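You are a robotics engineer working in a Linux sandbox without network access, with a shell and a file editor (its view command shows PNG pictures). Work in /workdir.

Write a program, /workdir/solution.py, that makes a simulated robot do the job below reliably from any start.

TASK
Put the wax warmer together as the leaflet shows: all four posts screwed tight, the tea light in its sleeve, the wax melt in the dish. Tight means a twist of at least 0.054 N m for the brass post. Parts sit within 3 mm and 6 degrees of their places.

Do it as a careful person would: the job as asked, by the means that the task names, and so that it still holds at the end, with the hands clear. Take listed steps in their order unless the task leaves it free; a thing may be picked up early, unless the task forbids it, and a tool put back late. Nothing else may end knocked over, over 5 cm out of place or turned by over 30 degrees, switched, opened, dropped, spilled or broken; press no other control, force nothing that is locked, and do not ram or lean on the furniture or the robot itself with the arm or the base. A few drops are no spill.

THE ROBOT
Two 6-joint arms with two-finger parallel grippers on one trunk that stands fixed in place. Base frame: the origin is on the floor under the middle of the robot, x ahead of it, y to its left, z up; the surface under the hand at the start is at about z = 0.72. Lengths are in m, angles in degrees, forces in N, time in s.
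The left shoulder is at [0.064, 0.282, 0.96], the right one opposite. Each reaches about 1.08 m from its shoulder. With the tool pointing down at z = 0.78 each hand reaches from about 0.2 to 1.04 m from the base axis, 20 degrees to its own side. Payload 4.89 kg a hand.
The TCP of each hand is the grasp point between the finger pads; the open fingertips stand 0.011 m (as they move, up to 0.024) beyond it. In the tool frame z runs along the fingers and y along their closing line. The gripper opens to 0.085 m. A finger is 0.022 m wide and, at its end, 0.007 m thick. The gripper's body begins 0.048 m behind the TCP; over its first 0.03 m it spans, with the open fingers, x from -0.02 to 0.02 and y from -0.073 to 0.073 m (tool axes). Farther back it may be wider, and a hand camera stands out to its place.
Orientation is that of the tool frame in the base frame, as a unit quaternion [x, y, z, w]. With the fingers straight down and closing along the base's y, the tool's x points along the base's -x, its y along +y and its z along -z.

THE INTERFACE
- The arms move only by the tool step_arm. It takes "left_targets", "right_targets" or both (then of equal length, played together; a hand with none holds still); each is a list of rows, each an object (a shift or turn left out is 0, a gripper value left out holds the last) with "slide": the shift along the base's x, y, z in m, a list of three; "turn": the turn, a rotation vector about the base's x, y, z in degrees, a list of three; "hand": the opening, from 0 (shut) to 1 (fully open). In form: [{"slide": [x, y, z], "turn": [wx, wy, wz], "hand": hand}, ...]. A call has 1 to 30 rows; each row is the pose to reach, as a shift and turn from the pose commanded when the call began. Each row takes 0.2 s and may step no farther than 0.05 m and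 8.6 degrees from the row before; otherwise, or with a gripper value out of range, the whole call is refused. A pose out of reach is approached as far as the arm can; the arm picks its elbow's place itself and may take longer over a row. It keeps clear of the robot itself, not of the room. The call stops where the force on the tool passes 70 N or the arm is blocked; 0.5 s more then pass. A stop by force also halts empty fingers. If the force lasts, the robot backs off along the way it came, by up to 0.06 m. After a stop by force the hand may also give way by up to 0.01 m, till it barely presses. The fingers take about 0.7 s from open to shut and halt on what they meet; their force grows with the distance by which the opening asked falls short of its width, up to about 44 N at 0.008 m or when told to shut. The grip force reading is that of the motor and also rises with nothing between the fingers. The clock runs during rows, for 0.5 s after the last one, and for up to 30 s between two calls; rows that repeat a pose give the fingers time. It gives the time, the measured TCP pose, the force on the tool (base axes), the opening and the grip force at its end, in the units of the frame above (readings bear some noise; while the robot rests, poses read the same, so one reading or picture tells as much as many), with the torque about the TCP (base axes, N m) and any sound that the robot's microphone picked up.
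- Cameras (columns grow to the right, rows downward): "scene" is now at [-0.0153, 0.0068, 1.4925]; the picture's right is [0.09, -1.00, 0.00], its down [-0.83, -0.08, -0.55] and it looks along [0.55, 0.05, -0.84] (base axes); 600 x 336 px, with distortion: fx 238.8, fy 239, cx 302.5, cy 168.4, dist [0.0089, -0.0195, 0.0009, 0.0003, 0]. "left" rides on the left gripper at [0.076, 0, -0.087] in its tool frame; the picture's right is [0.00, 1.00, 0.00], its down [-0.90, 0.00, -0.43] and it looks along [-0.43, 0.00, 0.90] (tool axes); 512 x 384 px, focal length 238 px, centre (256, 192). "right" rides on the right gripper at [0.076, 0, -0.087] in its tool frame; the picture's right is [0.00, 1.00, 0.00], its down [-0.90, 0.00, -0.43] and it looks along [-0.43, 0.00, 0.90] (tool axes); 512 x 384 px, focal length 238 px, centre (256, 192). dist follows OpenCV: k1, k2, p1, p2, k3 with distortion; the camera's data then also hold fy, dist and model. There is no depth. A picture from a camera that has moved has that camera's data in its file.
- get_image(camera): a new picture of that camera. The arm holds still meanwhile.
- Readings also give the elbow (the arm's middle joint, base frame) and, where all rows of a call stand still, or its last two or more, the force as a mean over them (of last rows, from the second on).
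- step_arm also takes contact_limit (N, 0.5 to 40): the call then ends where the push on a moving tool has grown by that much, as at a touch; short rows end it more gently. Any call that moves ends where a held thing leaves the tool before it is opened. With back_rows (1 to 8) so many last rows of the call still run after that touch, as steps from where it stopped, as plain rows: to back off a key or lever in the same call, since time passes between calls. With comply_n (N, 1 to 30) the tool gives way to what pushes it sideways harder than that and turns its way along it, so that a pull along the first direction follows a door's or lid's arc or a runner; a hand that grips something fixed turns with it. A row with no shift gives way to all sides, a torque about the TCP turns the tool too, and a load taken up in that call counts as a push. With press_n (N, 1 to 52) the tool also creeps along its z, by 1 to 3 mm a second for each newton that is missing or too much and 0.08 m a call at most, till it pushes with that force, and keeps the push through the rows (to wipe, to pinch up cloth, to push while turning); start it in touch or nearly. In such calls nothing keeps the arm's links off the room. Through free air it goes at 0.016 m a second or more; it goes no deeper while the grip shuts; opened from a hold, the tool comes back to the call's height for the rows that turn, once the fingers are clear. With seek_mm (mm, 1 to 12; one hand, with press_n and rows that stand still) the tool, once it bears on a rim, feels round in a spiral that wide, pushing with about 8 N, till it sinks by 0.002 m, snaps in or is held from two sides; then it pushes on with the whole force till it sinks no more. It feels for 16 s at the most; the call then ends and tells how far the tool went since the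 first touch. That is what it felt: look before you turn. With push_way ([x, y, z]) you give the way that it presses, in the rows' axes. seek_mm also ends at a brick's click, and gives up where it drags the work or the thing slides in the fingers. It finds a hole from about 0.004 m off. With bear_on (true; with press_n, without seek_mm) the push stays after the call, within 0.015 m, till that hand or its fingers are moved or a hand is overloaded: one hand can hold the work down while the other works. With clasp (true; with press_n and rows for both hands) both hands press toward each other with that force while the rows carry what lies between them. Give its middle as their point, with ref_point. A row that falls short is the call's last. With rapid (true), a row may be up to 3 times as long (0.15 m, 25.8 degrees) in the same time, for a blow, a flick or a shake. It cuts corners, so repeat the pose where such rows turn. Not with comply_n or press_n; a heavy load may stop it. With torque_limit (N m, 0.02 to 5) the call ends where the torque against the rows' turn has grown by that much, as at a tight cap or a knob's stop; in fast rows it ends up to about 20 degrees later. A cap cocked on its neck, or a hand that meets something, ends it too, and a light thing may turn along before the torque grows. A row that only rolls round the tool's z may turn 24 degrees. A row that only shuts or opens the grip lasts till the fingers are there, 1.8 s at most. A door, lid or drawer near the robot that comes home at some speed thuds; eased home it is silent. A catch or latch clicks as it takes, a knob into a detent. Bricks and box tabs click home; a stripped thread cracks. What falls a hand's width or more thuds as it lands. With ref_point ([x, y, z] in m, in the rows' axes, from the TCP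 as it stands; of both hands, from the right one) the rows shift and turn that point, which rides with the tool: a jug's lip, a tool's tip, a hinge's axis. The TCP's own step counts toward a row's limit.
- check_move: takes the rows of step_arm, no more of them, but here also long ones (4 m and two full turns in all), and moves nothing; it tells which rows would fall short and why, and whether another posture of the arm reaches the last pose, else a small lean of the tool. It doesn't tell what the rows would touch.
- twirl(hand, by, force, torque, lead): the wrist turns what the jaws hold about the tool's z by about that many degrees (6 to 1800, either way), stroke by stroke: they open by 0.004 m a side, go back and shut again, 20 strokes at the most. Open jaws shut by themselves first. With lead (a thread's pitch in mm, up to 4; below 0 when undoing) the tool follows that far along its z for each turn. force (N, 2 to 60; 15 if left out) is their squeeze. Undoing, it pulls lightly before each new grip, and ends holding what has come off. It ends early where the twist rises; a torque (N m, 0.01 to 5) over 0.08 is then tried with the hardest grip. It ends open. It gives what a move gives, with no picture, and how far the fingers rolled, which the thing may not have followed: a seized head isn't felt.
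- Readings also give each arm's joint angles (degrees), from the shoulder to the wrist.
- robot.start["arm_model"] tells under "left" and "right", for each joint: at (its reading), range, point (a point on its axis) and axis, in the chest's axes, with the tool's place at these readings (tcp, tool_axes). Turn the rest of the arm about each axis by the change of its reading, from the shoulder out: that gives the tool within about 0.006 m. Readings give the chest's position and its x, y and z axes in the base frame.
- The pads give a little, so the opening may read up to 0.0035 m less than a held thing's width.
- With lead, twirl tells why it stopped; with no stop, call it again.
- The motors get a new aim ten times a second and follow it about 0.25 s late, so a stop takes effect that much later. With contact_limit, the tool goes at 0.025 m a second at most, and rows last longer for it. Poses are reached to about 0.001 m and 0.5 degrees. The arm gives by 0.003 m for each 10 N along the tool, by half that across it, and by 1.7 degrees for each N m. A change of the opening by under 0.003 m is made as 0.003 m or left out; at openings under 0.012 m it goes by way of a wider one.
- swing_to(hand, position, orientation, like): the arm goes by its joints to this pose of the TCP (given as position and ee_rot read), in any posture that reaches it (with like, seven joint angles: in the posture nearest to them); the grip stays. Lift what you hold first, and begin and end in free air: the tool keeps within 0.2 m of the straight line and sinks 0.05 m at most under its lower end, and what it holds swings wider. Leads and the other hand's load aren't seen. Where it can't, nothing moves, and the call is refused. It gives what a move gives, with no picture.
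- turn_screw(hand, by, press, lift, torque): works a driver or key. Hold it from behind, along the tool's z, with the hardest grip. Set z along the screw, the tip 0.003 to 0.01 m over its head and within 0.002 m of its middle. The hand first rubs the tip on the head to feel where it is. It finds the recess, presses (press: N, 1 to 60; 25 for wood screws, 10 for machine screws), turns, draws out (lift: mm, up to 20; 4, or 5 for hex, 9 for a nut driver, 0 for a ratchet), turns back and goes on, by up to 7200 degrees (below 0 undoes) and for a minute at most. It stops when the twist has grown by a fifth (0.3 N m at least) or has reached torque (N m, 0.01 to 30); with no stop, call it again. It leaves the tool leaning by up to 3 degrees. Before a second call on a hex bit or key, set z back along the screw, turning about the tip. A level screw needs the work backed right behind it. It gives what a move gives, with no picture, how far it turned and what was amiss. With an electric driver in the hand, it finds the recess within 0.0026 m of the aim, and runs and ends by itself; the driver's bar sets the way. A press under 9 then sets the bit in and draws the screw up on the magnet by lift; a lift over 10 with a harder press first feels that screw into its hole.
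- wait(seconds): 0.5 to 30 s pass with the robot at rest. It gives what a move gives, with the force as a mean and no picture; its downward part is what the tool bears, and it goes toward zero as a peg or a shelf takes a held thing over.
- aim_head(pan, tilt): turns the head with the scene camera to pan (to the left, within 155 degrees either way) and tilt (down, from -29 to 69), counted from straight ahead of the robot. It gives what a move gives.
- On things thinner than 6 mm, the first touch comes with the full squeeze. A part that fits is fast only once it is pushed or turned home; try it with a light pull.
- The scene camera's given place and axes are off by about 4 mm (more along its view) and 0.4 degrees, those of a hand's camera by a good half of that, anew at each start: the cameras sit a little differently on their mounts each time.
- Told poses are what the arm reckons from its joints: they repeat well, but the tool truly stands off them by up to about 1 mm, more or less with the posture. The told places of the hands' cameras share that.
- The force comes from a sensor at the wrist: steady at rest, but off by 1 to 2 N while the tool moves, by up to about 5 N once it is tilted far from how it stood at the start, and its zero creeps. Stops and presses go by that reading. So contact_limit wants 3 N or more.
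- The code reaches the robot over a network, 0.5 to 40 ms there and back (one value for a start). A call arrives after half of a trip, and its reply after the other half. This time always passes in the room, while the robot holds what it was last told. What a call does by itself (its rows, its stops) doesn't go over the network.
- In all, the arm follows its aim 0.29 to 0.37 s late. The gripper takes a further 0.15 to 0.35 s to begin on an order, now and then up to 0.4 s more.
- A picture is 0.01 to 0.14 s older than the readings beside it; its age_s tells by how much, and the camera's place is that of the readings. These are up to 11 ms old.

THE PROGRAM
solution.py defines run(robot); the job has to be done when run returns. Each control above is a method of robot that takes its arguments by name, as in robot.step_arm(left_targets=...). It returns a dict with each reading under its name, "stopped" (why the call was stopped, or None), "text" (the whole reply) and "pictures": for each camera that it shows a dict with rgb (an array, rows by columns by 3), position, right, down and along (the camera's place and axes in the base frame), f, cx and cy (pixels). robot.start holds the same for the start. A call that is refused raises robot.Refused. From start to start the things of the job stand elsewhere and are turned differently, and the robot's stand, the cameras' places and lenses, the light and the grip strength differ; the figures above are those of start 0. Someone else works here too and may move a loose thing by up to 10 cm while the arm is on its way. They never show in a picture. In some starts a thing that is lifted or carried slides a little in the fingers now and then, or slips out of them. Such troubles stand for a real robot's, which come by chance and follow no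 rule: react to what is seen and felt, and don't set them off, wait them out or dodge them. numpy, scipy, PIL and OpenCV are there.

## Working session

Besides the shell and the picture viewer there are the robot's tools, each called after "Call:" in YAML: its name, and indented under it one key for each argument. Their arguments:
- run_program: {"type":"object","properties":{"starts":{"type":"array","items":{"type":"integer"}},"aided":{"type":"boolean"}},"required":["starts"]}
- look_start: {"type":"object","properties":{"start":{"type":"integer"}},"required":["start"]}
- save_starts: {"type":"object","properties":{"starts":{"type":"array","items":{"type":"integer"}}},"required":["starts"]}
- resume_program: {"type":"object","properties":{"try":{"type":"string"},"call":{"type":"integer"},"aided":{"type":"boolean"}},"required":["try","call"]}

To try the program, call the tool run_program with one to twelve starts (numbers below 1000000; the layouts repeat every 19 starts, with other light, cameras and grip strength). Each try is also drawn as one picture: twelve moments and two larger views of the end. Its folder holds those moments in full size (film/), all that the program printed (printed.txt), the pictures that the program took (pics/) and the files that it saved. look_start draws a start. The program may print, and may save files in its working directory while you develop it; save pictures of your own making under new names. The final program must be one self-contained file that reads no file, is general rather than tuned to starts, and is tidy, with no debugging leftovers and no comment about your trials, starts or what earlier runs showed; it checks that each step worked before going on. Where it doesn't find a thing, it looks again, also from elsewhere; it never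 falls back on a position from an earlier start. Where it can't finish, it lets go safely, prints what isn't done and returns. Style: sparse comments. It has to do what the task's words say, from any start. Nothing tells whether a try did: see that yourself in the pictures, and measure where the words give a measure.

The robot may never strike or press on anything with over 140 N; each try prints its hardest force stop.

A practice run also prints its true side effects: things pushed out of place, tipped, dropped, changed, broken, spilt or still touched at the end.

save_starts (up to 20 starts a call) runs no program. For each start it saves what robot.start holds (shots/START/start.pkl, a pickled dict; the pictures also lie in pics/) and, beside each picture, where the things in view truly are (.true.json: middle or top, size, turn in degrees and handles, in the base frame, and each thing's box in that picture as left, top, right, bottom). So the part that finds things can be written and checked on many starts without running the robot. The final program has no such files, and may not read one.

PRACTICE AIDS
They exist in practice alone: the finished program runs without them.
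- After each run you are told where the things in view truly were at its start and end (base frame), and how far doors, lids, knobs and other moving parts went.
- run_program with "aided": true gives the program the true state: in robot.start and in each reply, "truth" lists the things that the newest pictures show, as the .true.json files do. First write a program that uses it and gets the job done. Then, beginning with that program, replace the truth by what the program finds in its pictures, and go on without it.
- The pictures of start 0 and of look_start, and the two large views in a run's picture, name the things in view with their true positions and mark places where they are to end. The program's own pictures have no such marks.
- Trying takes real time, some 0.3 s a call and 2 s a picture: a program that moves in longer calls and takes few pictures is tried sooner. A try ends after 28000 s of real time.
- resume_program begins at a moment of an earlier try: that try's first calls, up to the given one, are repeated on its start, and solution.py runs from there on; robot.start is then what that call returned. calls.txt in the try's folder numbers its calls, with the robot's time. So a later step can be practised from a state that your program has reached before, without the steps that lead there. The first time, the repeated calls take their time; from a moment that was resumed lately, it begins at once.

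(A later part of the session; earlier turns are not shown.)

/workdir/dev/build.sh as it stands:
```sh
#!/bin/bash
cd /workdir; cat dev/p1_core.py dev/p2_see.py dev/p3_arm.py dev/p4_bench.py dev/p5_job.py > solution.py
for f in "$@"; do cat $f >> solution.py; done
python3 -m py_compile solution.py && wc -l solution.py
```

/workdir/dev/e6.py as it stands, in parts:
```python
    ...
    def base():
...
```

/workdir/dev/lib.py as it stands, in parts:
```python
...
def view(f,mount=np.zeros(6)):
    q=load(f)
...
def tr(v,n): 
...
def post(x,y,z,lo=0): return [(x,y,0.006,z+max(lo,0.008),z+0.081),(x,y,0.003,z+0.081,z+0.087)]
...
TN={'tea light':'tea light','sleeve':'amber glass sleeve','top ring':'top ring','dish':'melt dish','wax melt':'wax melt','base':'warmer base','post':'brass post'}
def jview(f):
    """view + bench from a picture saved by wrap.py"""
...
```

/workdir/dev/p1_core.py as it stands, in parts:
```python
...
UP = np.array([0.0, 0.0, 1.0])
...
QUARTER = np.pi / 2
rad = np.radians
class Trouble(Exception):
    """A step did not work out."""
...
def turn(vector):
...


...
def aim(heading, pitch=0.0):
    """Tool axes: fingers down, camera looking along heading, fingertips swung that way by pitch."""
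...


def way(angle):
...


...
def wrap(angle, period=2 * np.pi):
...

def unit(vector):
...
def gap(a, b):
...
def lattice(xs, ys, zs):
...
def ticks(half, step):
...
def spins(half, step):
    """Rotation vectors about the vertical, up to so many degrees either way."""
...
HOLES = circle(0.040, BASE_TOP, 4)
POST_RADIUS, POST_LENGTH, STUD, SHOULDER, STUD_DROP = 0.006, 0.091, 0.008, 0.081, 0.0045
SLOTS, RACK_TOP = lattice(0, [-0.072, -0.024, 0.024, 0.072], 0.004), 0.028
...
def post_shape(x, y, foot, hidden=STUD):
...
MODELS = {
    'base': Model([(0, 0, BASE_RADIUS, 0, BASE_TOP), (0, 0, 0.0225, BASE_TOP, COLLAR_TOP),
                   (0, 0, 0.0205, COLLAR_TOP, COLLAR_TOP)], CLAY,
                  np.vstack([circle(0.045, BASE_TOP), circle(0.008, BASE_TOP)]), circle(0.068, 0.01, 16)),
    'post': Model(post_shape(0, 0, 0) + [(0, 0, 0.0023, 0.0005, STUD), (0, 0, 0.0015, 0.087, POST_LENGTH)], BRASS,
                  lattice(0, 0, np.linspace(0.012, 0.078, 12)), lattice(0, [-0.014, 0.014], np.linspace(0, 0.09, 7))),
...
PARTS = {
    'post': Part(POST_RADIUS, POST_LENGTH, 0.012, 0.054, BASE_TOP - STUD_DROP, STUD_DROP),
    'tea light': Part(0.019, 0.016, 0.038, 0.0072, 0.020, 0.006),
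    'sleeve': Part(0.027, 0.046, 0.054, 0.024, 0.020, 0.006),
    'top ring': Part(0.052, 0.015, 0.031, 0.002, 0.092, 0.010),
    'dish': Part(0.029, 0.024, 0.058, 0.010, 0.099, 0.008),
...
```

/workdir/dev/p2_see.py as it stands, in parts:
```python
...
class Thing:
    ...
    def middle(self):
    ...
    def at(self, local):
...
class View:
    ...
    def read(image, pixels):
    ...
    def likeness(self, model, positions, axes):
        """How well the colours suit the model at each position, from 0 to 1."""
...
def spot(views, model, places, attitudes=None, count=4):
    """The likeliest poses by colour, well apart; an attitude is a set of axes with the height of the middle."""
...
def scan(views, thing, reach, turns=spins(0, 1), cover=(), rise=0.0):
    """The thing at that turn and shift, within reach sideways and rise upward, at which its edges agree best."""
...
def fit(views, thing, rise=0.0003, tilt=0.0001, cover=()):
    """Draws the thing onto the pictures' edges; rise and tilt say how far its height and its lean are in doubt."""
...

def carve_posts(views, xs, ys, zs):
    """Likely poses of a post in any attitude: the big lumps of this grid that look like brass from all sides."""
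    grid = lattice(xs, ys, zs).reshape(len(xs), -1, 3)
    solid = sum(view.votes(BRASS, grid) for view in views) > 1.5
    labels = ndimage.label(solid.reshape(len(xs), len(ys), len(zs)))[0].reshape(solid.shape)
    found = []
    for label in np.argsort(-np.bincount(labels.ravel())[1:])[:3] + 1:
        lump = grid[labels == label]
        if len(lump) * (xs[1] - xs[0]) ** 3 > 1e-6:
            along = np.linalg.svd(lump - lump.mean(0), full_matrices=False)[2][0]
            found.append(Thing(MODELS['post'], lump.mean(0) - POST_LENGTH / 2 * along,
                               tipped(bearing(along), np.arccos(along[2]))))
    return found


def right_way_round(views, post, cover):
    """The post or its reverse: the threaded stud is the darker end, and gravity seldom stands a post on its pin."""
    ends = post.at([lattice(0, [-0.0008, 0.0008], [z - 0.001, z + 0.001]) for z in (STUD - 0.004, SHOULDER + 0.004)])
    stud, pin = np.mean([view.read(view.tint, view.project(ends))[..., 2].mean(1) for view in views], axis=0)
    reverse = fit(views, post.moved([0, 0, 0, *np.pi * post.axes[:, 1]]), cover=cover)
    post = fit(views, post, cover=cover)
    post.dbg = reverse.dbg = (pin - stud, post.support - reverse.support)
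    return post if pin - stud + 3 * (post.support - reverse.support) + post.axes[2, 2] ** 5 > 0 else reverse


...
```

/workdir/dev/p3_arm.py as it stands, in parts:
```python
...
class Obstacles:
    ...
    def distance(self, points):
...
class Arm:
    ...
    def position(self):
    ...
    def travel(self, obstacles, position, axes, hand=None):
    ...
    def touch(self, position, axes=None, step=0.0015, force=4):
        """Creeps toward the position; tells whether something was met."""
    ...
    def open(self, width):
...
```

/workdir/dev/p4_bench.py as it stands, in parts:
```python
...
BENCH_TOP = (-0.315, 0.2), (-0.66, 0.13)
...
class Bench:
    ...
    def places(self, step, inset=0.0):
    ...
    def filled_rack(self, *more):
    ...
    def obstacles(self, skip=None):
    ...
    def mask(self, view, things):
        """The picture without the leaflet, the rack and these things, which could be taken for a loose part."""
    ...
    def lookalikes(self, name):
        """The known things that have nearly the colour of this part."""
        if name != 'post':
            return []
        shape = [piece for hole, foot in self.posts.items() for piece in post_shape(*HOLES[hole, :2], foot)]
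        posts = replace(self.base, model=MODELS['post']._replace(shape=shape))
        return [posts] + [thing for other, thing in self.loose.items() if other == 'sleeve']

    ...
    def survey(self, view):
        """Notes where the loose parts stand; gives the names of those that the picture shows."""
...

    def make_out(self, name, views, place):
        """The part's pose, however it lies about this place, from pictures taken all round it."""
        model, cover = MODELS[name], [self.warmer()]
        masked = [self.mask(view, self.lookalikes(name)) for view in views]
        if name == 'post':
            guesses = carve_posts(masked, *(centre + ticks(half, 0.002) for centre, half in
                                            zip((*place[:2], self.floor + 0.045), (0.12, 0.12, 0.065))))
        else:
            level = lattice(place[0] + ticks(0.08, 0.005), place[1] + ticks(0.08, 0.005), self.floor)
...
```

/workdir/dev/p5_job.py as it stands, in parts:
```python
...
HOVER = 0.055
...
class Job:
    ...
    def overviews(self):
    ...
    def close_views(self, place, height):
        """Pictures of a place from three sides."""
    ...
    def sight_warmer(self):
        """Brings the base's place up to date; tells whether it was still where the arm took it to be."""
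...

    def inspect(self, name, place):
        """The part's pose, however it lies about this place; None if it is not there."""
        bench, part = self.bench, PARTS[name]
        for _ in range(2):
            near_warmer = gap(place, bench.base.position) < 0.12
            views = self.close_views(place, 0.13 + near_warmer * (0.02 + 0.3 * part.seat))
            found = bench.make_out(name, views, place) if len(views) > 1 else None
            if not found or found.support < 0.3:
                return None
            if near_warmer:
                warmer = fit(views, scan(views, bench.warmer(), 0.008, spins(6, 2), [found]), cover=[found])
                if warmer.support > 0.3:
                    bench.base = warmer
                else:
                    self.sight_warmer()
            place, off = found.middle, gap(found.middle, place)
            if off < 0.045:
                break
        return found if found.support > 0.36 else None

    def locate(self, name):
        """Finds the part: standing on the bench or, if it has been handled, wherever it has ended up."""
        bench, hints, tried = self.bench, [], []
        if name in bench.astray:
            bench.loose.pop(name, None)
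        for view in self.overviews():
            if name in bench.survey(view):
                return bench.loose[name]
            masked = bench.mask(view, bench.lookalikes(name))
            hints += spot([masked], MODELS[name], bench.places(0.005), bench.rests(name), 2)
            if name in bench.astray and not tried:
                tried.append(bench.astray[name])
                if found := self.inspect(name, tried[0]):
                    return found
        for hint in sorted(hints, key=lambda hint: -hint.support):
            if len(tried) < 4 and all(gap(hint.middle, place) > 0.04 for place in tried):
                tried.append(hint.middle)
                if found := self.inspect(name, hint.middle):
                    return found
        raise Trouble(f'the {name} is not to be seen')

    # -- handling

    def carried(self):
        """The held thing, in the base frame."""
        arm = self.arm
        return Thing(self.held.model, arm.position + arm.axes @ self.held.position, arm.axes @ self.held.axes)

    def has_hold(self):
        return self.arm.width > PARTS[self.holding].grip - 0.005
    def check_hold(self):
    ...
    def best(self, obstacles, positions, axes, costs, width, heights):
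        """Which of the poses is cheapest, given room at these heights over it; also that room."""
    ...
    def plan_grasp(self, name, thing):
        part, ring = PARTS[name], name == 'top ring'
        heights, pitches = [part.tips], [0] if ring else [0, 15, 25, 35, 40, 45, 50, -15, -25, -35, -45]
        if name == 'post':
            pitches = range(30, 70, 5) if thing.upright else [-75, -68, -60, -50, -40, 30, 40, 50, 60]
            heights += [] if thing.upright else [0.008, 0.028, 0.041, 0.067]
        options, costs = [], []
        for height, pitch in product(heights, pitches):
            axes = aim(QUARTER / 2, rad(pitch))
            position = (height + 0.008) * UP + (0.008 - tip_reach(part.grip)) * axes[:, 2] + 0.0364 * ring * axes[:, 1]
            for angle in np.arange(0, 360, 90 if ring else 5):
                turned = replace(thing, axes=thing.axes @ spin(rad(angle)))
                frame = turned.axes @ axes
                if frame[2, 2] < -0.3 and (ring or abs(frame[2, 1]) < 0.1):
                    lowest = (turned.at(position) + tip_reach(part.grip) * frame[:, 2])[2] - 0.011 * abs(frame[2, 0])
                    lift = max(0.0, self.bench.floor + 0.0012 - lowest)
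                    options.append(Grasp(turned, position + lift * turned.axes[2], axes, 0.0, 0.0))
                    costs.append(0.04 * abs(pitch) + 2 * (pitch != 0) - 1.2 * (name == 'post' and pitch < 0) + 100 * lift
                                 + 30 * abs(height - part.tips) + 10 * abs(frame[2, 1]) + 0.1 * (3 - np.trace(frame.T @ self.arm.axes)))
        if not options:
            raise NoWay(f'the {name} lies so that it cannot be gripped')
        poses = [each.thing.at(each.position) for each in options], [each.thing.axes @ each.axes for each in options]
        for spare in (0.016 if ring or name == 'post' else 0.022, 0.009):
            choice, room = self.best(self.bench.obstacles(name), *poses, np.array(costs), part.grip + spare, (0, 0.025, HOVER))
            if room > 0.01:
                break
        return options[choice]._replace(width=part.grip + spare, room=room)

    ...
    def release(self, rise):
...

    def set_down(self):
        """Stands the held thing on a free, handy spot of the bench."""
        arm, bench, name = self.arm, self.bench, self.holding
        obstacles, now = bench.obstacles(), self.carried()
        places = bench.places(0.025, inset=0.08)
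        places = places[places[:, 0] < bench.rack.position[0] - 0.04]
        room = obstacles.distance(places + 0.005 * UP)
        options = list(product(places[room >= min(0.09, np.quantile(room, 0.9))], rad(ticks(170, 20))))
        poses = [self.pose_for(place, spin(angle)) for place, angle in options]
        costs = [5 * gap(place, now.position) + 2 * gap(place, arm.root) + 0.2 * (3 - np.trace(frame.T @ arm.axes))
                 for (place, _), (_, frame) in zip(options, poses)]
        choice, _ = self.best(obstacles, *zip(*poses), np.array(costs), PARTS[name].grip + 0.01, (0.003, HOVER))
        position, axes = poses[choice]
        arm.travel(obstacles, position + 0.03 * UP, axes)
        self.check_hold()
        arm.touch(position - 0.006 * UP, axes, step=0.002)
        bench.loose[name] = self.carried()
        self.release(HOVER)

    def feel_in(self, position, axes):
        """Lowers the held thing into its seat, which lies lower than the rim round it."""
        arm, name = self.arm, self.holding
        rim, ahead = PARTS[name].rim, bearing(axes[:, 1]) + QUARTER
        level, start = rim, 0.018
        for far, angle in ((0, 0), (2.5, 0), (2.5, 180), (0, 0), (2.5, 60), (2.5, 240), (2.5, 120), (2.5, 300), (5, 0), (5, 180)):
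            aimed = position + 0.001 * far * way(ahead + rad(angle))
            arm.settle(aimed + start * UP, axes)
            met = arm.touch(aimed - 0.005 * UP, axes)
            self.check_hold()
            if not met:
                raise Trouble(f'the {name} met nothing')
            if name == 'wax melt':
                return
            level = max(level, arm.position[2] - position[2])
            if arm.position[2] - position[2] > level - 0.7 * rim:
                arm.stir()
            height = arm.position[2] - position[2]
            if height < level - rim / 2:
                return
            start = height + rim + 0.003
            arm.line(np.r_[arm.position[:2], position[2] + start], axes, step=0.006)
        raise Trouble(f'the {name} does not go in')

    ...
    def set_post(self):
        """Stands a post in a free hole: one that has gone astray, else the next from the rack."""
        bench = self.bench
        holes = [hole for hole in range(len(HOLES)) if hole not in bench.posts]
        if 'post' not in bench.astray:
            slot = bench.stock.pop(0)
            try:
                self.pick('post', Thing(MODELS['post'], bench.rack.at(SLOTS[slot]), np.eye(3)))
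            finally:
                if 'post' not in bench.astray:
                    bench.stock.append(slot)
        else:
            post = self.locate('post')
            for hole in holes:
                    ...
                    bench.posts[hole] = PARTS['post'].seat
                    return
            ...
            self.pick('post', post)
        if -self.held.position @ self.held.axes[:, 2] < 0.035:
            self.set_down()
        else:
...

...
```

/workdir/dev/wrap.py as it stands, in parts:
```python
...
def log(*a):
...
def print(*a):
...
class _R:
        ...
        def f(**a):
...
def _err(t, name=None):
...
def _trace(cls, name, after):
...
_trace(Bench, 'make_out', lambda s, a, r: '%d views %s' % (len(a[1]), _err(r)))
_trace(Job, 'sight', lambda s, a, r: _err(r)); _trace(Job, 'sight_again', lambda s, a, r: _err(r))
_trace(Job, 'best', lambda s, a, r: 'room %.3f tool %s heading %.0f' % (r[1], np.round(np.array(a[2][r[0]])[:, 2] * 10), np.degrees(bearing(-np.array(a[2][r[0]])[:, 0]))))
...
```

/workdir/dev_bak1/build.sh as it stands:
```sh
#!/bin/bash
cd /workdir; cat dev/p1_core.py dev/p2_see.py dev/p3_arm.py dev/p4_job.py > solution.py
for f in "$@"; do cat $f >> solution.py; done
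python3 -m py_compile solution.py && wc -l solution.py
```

View /tmp/a.png

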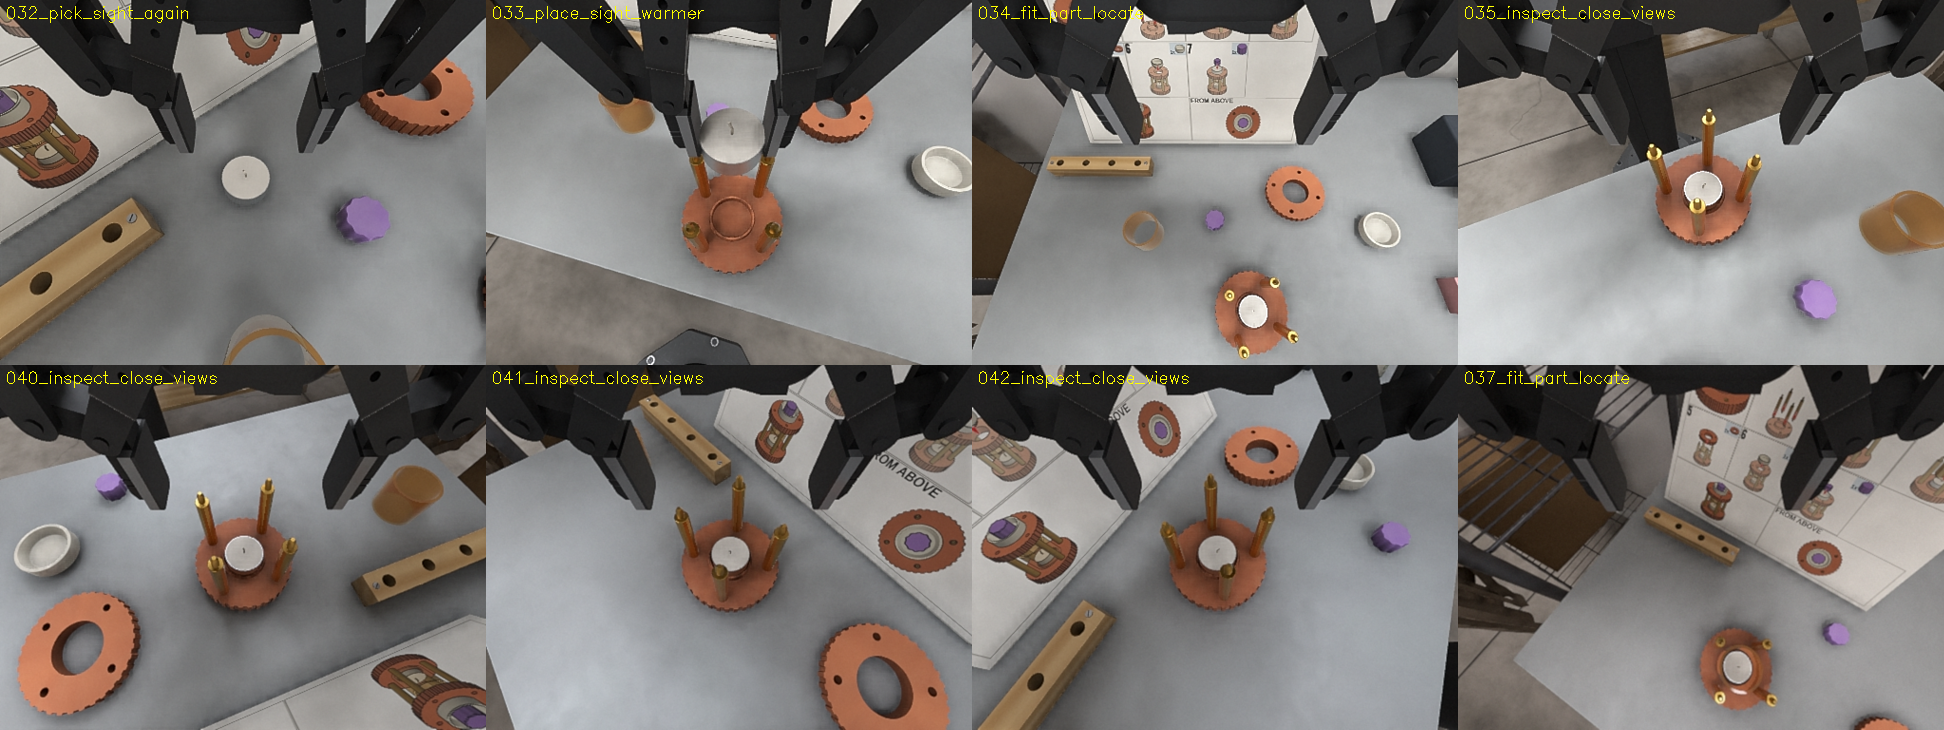

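```bash
cd /workdir; cp -r dev dev_bak2; python3 - <<'E'
import re
p='dev/p4_bench.py'; s=open(p).read()
i=s.index('    def make_out(')
s=s[:i]+'''    def cover(self):
        """All that stands for good and may hide a part."""
        block = [(0, y, 0.016, 0, RACK_TOP) for y in ticks(0.081, 0.016)]
        return [self.warmer(), self.filled_rack(), replace(self.rack, model=MODELS['rack']._replace(shape=block))]

    def in_seat(self, name, views):
        """The part as the pictures show it in its seat; None if they do not bear that out."""
        seat, warmer = self.seat(name), self.warmer()
        thing = fit(views, scan(views, seat, 0.002, cover=[warmer]), 0.002, 0.05, [warmer])
        tinted = name != 'wax melt' or shows_colour(views, thing)
        return thing if tinted and thing.support > 0.45 else None

    def make_out(self, name, views, place):
        """The part's pose, however it lies about this place, from pictures taken all round it."""
        model, cover = MODELS[name], self.cover()
        masked = [self.mask(view, self.lookalikes(name)) for view in views]
        if name == 'post':
            guesses = carve_posts(masked, *(centre + ticks(half, 0.002) for centre, half in
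                                            zip((*place[:2], self.floor + 0.045), (0.12, 0.12, 0.065))))
            guesses += [Thing(model, self.rack.at(SLOTS[slot]), np.eye(3)) for slot in range(len(SLOTS))
                        if slot not in self.stock and gap(place, self.rack.at(SLOTS[slot])) < 0.06]
        else:
            level = lattice(place[0] + ticks(0.08, 0.005), place[1] + ticks(0.08, 0.005), self.floor)
            raised = np.vstack([level + height * UP for height in np.arange(0, PARTS[name].seat + 0.02, 0.007)])
            raised = raised[self.obstacles(name).distance(raised + model.face.mean(0)) > -0.003]
            guesses = spot(masked, model, raised, count=2)
            for blot in spot(masked, model, level, self.rests(name), 1):
                rests = [Thing(model, np.r_[blot.middle[:2], self.floor + height] - axes @ model.face.mean(0), axes)
                         for axes, height in self.rests(name)]
                guesses.append(max((fit(views, scan(views, rest, 0.015, cover=cover), cover=cover) for rest in rests),
                                   key=lambda thing: thing.support))
            if gap(place, self.base.position) < 0.08:
                guesses.append(self.seat(name))
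        leans = rad(lattice(ticks(2, 1), ticks(2, 1), 0)) * (4 if name == 'post' else 10)
        fits = []
        for guess in guesses:
            thing = scan(views, guess, 0.01, leans @ guess.axes.T, cover, rise=0.008)
            if name == 'top ring':
                thing = scan(views, thing, 0.002, spins(45, 3) @ thing.axes.T, cover)
            fits.append(fit(views, thing, 0.005, 0.2, cover))
            for level in self.levelled(name, fits[-1]):
                fits.append(fit(views, scan(views, level, 0.006, spins(4, 2), cover), cover=cover))
                fits[-1].support += 0.06
        found = max((thing for thing in fits if self.may_lie(name, thing) and shows_colour(views, thing)),
                    key=lambda thing: thing.support, default=None)
        if found and name == 'post':
            found = right_way_round(views, found, cover)
        return found

    def may_lie(self, name, thing):
        """Whether the part could have come to rest like this."""
        part = PARTS[name]
        ends = thing.at([[0, 0, 0], [0, 0, part.height]])
        bottom = ends[:, 2].min() - part.radius * np.hypot(*thing.axes[:2, 2]) - self.floor
        highest = max(RACK_TOP, part.seat + part.rim) if gap(thing.middle, self.base.position) < 0.06 else RACK_TOP
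        on_bench = all(low < offset < high for offset, (low, high) in zip(thing.middle - self.rack.position, BENCH_TOP))
        return on_bench and -0.006 < bottom < highest + 0.005

    def levelled(self, name, thing):
        """The poses close to this one in which the part would rest squarely on the bench or in its seat."""
        part, along = PARTS[name], thing.axes[:, 2]
        rests = [(UP * np.sign(along[2]), height + part.height / 2) for height in (0.0, part.seat)]
        rests.append((unit(along * [1, 1, 0]), part.radius))
        for direction, height in rests:
            centre = thing.at(part.height / 2 * UP)
            if direction @ along > 0.96 and abs(centre[2] - self.floor - height) < 0.006:
                axes = turn(unit(np.cross(along, direction)) * np.arccos(min(1.0, direction @ along))) @ thing.axes
                yield Thing(thing.model, np.r_[centre[:2], self.floor + height] - part.height / 2 * direction, axes)
'''
s=s.replace('''        if name != 'post':
            return []
        shape = [piece for hole, foot in self.posts.items() for piece in post_shape(*HOLES[hole, :2], foot)]
''','''        if name != 'post':
            return [thing for other, thing in self.loose.items() if other != name] + [self.warmer()] * (name in ('sleeve', 'top ring'))
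        shape = [piece for hole, foot in self.posts.items() for piece in post_shape(*HOLES[hole, :2], foot)]
''')
open(p,'w').write(s)
p='dev/p2_see.py'; s=open(p).read()
s=s.replace('''def carve_posts(''','''def shows_colour(views, thing):
    """Whether any picture shows the thing's hue where it is taken to be, in light or shade."""
    colour, spread = thing.model.colour
    plain = thing.model._replace(colour=(colour, (1.3 * spread[0], 1.3 * spread[1], 9.0)), around=thing.model.around + 9)
    return max(view.likeness(plain, thing.position[None], thing.axes)[0] for view in views) > 0.2


def carve_posts(''')
s=s.replace('''    """The post or its reverse: the threaded stud is the darker end, and gravity seldom stands a post on its pin."""''','''    """The post or its reverse; the threaded stud is the darker end."""''')
s=s.replace('''    post.dbg = reverse.dbg = (pin - stud, post.support - reverse.support)
''','')
open(p,'w').write(s)
E
cat > dev/mo.py <<'E'
exec(open('/workdir/dev/lib.py').read())
import re,time
def groups(d):
    pics=[]; name=None
    L=open(d+'/log.txt').read().split('\n')
    for i,l in enumerate(L):
        m=re.search(r'pic (\d+) (\S+)',l)
        if m: pics.append('%s/%03d_%s.pkl'%(d,int(m[1]),m[2]))
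        m=re.search(r'make_out (\d) views',l)
        if m: yield pics[-int(m[1]):]
def case(fs):
    vb=[jview(f) for f in fs]; vs=[v for v,b in vb]; b=vb[-1][1]
    name=[k for k in b.astray if k not in b.fitted]
    name='post' if 'post' in name else name[0]
    place=np.mean([v.q['state']['right_position'] for v in vs],axis=0); place[2]=b.floor+0.02
    return name,vs,b,place
def describe(name,t,vs):
    if t is None: return 'None'
    m=t.at([0,0,PARTS[name].height/2]); c=[x for v in vs for x in tr(v,TN[name])]
    x=min(c,key=lambda x:gap(x['centre'],m)) if c else None
    return 's%.2f %s tilt %.0f'%(t.support,np.round(t.position*1000),np.degrees(np.arccos(t.axes[2,2])))+(' err %.1f/%s'%(np.abs(m-x['centre']).max()*1000,x.get('tilt',0)) if x else '')
if __name__=='__main__':
    n=int(sys.argv[1])
    for d in sys.argv[2:]:
        print('==',d)
        for k,fs in enumerate(groups(d)):
            if k>=n: break
            name,vs,b,place=case(fs); t0=time.time()
            s=b.in_seat(name,vs) if name!='post' and gap(place,b.base.position)<0.08 else None
            print(' ',fs[0].split('/')[-1][:3],len(vs),name,'| seat',describe(name,s,vs),'| out',describe(name,b.make_out(name,vs,place),vs),'%.0fs'%(time.time()-t0),flush=True)
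E
(python3 dev/mo.py 5 runs/021_start31 runs/021_start33 runs/021_start32 runs/021_start35 > /tmp/o1.txt 2>&1 &  python3 dev/mo.py 9 runs/021_start34 runs/021_start36 runs/021_start38 > /tmp/o2.txt 2>&1; wait); cat /tmp/o1.txt /tmp/o2.txt
```

```text
== runs/021_start31
  008 3 post | seat None | out s0.74 [641. 242. 723.] tilt 4 err 0.4/4 2s
  015 3 post | seat None | out None 0s
  018 3 post | seat None | out s0.73 [641. 242. 723.] tilt 4 err 0.4/4 16s
  021 3 post | seat None | out None 0s
  025 3 post | seat None | out s0.72 [640. 242. 723.] tilt 4 err 0.4/4 2s
== runs/021_start33
  008 3 post | seat None | out s0.57 [590. 142. 722.] tilt 4 err 2.1/4 5s
  015 3 post | seat None | out None 0s
  018 3 post | seat None | out None 0s
  021 3 post | seat None | out None 0s
  025 3 post | seat None | out s0.64 [590. 142. 722.] tilt 4 err 1.6/4 15s
== runs/021_start32
  017 3 post | seat None | out s0.24 [667. 368. 754.] tilt 39 err 206.4/0 17s
  024 3 post | seat None | out None 0s
  027 2 post | seat None | out s0.21 [702. 322. 718.] tilt 12 err 239.9/90 2s
  029 2 post | seat None | out None 2s
  032 3 post | seat None | out s0.21 [680. 349. 735.] tilt 0 err 256.8/90 17s
== runs/021_start35
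  008 3 post | seat None | out s0.64 [692.  85. 746.] tilt 105 err 0.6/103 3s
  012 3 post | seat None | out s0.33 [695. 138. 720.] tilt 13 err 33.9/103 4s
  016 3 post | seat None | out s0.34 [695. 138. 719.] tilt 13 err 34.0/103 4s
  020 3 post | seat None | out s0.66 [692.  85. 746.] tilt 105 err 1.0/103 4s
  024 3 post | seat None | out s0.65 [692.  85. 746.] tilt 105 err 0.8/103 4s
== runs/021_start34
  014 3 post | seat None | out s0.54 [599. 168. 725.] tilt 90 err 1.5/90 3s
  017 3 post | seat None | out s0.46 [598. 168. 725.] tilt 90 err 1.1/90 3s
  029 3 tea light | seat None | out s0.74 [667.  95. 720.] tilt 2 err 0.3/0 7s
  035 3 tea light | seat s0.87 [453.  -4. 741.] tilt 1 err 0.9/0 | out s0.90 [453.  -4. 739.] tilt 0 err 0.6/0 4s
  041 3 sleeve | seat None | out s0.75 [543. 191. 746.] tilt 90 err 0.8/90 9s
  048 2 sleeve | seat None | out None 5s
  050 3 sleeve | seat None | out s0.65 [543. 191. 746.] tilt 90 err 0.7/90 11s
  053 2 sleeve | seat None | out None 5s
  056 3 sleeve | seat None | out s0.70 [513. 226. 746.] tilt 90 err 0.6/90 9s
== runs/021_start36
  008 3 post | seat None | out s0.71 [574. 208. 719.] tilt 0 err 0.8/0 3s
  026 3 tea light | seat None | out s0.75 [402. 365. 719.] tilt 2 err 0.7/0 6s
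  029 3 tea light | seat None | out s0.79 [403. 365. 719.] tilt 0 err 0.9/0 7s
  034 3 tea light | seat None | out s0.81 [403. 365. 719.] tilt 0 err 0.9/0 7s
  040 3 tea light | seat s0.93 [515. 118. 740.] tilt 1 err 0.3/0 | out s0.95 [515. 118. 739.] tilt 0 err 0.8/0 4s
  047 3 tea light | seat None | out s0.27 [666.  -2. 747.] tilt 110 err 153.7/0 3s
  050 2 tea light | seat None | out s0.24 [665. 300. 729.] tilt 19 err 180.4/0 4s
  052 3 tea light | seat None | out None 1s
  056 3 tea light | seat s0.94 [515. 118. 740.] tilt 2 err 0.4/0 | out s0.95 [515. 118. 739.] tilt 0 err 0.9/0 5s
== runs/021_start38
  021 3 tea light | seat None | out s0.74 [504. 205. 720.] tilt 0 err 0.4/0 7s
  027 3 tea light | seat s0.86 [436.  96. 741.] tilt 0 err 0.8/0 | out s0.90 [436.  96. 740.] tilt 0 err 0.5/0 3s
  034 3 sleeve | seat s0.71 [436.  96. 739.] tilt 0 err 0.6/0 | out s0.77 [436.  96. 739.] tilt 0 err 0.6/0 3s
  041 2 sleeve | seat None | out None 4s
  044 3 sleeve | seat s0.73 [436.  95. 740.] tilt 0 err 0.6/0 | out s0.79 [436.  95. 739.] tilt 0 err 0.6/0 3s
  051 2 sleeve | seat None | out s0.24 [442. 393. 765.] tilt 28 err 288.8/0 4s
  053 2 sleeve | seat None | out None 4s
  056 3 sleeve | seat s0.72 [436.  96. 739.] tilt 0 err 0.5/0 | out s0.78 [436.  96. 739.] tilt 0 err 0.6/0 3s
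  063 2 sleeve | seat None | out None 4s
```

```bash
cd /workdir; sed -i 's/return on_bench and -0.006 < bottom/return on_bench and -0.01 < bottom/' dev/p4_bench.py; cat > /tmp/h.py <<'E'
exec(open('/workdir/dev/mo.py').read().split("if __name__")[0])
for d in sys.argv[1:]:
    fs=sorted(glob.glob(d+'/*_locate.pkl')); 
    # find runs of 4+ consecutive
    ns=[int(f.split('/')[-1][:3]) for f in fs]; done=0
    for i in range(len(fs)-3):
        if ns[i+3]==ns[i]+3 and (i==0 or ns[i-1]!=ns[i]-1) and done<2:
            g=fs[i-1:i+4]; name,vs,b,_=case(g); t0=time.time()
            M=[b.mask(v,b.lookalikes(name)) for v in vs]
            H=spot(M,MODELS[name],b.places(0.005),b.rests(name),3)
            print(d,name,ns[i],[describe(name,h,vs) for h in H],'%.0f'%(time.time()-t0)); done+=1
E
python3 /tmp/h.py runs/021_start34 runs/021_start32 runs/021_start31 runs/021_start36 runs/021_start38 runs/019_* runs/020_*
```

```text
runs/021_start34 sleeve 44 ['s0.36 [530. 205. 719.] tilt 0 err 4.9/90', 's0.20 [494. 411. 746.] tilt 90 err 186.5/90', 's0.20 [551. 390. 746.] tilt 90 err 182.3/90'] 13
runs/021_start34 sleeve 59 ['s0.36 [530. 205. 719.] tilt 0 err 4.9/90', 's0.21 [557. 383. 746.] tilt 90 err 180.7/90', 's0.20 [505. 365. 746.] tilt 90 err 177.1/90'] 12
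runs/021_start32 post 20 ['s0.16 [570. 139. 720.] tilt 0 err 55.1/0', 's0.14 [635. 379. 720.] tilt 0 err 243.4/0', 's0.13 [595. 379. 720.] tilt 0 err 243.4/0'] 5
runs/021_start32 post 36 ['s0.17 [570. 134. 720.] tilt 0 err 53.4/0', 's0.13 [640. 389. 720.] tilt 0 err 253.4/0', 's0.13 [585. 379. 720.] tilt 0 err 243.4/0'] 4
runs/021_start31 post 11 ['s0.14 [656. 254. 720.] tilt 0 err 17.6/4', 's0.13 [506. 204. 720.] tilt 0 err 132.4/4', 's0.13 [591. 429. 720.] tilt 0 err 49.4/0'] 4
runs/021_start31 post 28 ['s0.13 [651. 249. 720.] tilt 0 err 12.6/4', 's0.12 [591. 429. 720.] tilt 0 err 49.4/0', 's0.12 [506. 204. 720.] tilt 0 err 132.4/4'] 5
runs/021_start36 tea light 43 ['s0.31 [661. -89. 738.] tilt 90 err 204.9/0', 's0.30 [635. 295. 738.] tilt 90 err 177.2/0', 's0.28 [661. -49. 738.] tilt 90 err 164.9/0'] 10
runs/021_start36 tea light 59 ['s0.30 [661. -74. 738.] tilt 90 err 189.9/0', 's0.30 [635. 304. 738.] tilt 90 err 184.2/0', 's0.28 [630. -34. 738.] tilt 90 err 149.9/0'] 10
runs/021_start38 sleeve 37 ['s0.20 [452. 390. 746.] tilt 90 err 293.6/0', 's0.18 [538. 362. 746.] tilt 90 err 287.8/0', 's0.18 [418. 362. 746.] tilt 90 err 287.8/0'] 12
runs/021_start38 sleeve 47 ['s0.19 [461. 375. 746.] tilt 90 err 290.6/0', 's0.19 [411. 364. 746.] tilt 90 err 288.4/0', 's0.18 [538. 362. 746.] tilt 90 err 287.8/0'] 12
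```

```bash
cd /workdir; python3 - <<'E'
p='dev/p5_job.py'; s=open(p).read()
def rep(a,b):
    global s
    assert s.count(a)==1,a
    s=s.replace(a,b)
i=s.index('    def inspect('); j=s.index('    # -- handling')
s=s[:i]+'''    def inspect(self, name, place):
        """The part's pose, however it lies about this place; None if it is not there."""
        bench = self.bench
        for _ in range(2):
            near_warmer = gap(place, bench.base.position) < 0.12
            views = self.close_views(place, 0.13 + near_warmer * (0.02 + 0.3 * PARTS[name].seat))
            if len(views) < 2:
                return None
            if near_warmer:
                cover = [] if name == 'post' else [bench.seat(name)]
                warmer = fit(views, scan(views, bench.warmer(), 0.008, spins(6, 2), cover), cover=cover)
                if warmer.support > 0.3:
                    bench.base = warmer
                else:
                    self.sight_warmer()
                if name != 'post' and (found := bench.in_seat(name, views)):
                    return found
            found = bench.make_out(name, views, place)
            if not found or found.support < 0.3:
                return None
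            place, off = found.middle, gap(found.middle, place)
            if off < 0.045:
                break
        return found if found.support > 0.4 else None

    def locate(self, name):
        """Finds the part: standing on the bench or, if it has been handled, wherever it has ended up."""
        bench, views = self.bench, []
        if name in bench.astray:
            bench.loose.pop(name, None)
        for view in self.overviews():
            if name in bench.survey(view):
                return bench.loose[name]
            if name in bench.astray and not views and (found := self.inspect(name, bench.astray[name])):
                return found
            views.append(bench.mask(view, bench.lookalikes(name)))
        hints = spot(views, MODELS[name], bench.places(0.005), bench.rests(name), 3) if views else []
        for place in [hint.middle for hint in hints] + [bench.base.position]:
            if found := self.inspect(name, place):
                bench.astray[name] = found.middle
                return found
        raise Trouble(f'the {name} is not to be seen')

'''+s[j:]
rep("[-75, -68, -60, -50, -40, 30, 40, 50, 60]","[*range(-135, -39, 10), -68, -40, *range(30, 131, 10)]")
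rep("costs.append(0.04 * abs(pitch) + 2 * (pitch != 0) - 1.2 * (name == 'post' and pitch < 0) + 100 * lift","costs.append(0.04 * abs(pitch) + 2 * (pitch != 0) - 1.2 * (name == 'post' and -76 < pitch < 0) + 100 * lift")
i=s.index('    def set_down('); j=s.index('    def feel_in(')
s=s[:i]+'''    def set_down(self):
        """Puts the held thing on a free, handy spot of the bench: upright, unless it is a post that is lying."""
        arm, bench, name = self.arm, self.bench, self.holding
        obstacles, now, height = bench.obstacles(), self.carried(), PARTS[name].height / 2
        centre, pitch = self.held.at(height * UP), np.arctan2(-self.held.axes[0, 2], -self.held.axes[2, 2])
        if name == 'post' and not now.upright:
            pitch, height = wrap(pitch + QUARTER, np.pi), POST_RADIUS
        places = bench.places(0.025, inset=0.08)
        places = places[places[:, 0] < bench.rack.position[0] - 0.04]
        room = obstacles.distance(places + 0.005 * UP)
        frames = [aim(heading, pitch) for heading in rad(ticks(170, 20))]
        poses = [(place + height * UP - frame @ centre, frame)
                 for place in places[room >= min(0.09, np.quantile(room, 0.9))] for frame in frames]
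        costs = [5 * gap(place, now.position) + 2 * gap(place, arm.root) + 0.2 * (3 - np.trace(frame.T @ arm.axes))
                 for place, frame in poses]
        choice, _ = self.best(obstacles, *zip(*poses), np.array(costs), PARTS[name].grip + 0.01, (0.003, HOVER))
        position, axes = poses[choice]
        arm.travel(obstacles, position + 0.03 * UP, axes)
        self.check_hold()
        arm.touch(position - 0.006 * UP, axes, step=0.002)
        bench.loose[name] = self.carried()
        self.release(HOVER)

'''+s[j:]
rep("""        if -self.held.position @ self.held.axes[:, 2] < 0.035:
""","""        if -self.held.position @ self.held.axes[:, 2] < 0.035 or self.held.axes[2, 2] > -0.24:
""")
open(p,'w').write(s)
p='dev/wrap.py'; s=open(p).read()
s=s.replace("_trace(Job, 'sight',","_trace(Bench, 'in_seat', lambda s, a, r: _err(r))\n_trace(Job, 'sight',")
open(p,'w').write(s)
E
cat > /tmp/g.py <<'E'
exec(open('/workdir/dev/mo.py').read().split("if __name__")[0])
class R: pass
def job(vs,b):
    j=Job.__new__(Job); r=R(); r.start=vs[-1].q['state']; j.arm=Arm(r,'right'); j.bench=b; j.robot=r; j.held=j.holding=None; return j
for d in sys.argv[1:]:
    fs=next(groups(d)); name,vs,b,place=case(fs); t=b.make_out(name,vs,place); j=job(vs,b); b.loose[name]=t
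    try:
        t0=time.time(); g=j.plan_grasp(name,t); print(d,describe(name,t,vs),g.position*1000,'pitch %.0f'%np.degrees(np.arctan2(g.axes[:,2]@way(np.array(QUARTER/2)),-g.axes[2,2])),g.width,g.room,time.time()-t0)
    except NoWay as e: print(d,e)
E
python3 /tmp/g.py runs/021_start35 runs/021_start37 runs/021_start31 runs/021_start33 runs/021_start34
```

```text
runs/021_start35 s0.64 [692.  85. 746.] tilt 105 err 0.6/103 [-10.82 -10.82  56.45] pitch 110 0.020999999999999998 -0.00028924070444434017 0.17332148551940918
runs/021_start37 s0.68 [627. 285. 725.] tilt 90 err 1.0/90 [-15.29 -15.28  13.22] pitch 100 0.020999999999999998 -0.0014730964001970484 0.1761934757232666
runs/021_start31 s0.74 [641. 242. 723.] tilt 4 err 0.4/4 [-5.65 -5.65 75.85] pitch 30 0.028 0.026263947794726173 0.0950474739074707
runs/021_start33 s0.57 [590. 142. 722.] tilt 4 err 2.1/4 [-5.65 -5.65 75.85] pitch 30 0.028 0.025670210609547474 0.08911609649658203
runs/021_start34 s0.54 [599. 168. 725.] tilt 90 err 1.5/90 [15.34 15.34 71.17] pitch -55 0.028 0.012133887304800951 0.13066816329956055
```

```bash
cd /workdir; sed -i 's/\[\*range(-135, -39, 10), -68, -40, \*range(30, 131, 10)\]/[*range(-130, -39, 10), *range(30, 131, 10)]/' dev/p5_job.py; dev/build.sh dev/wrap.py
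```

```text
1458 solution.py
```

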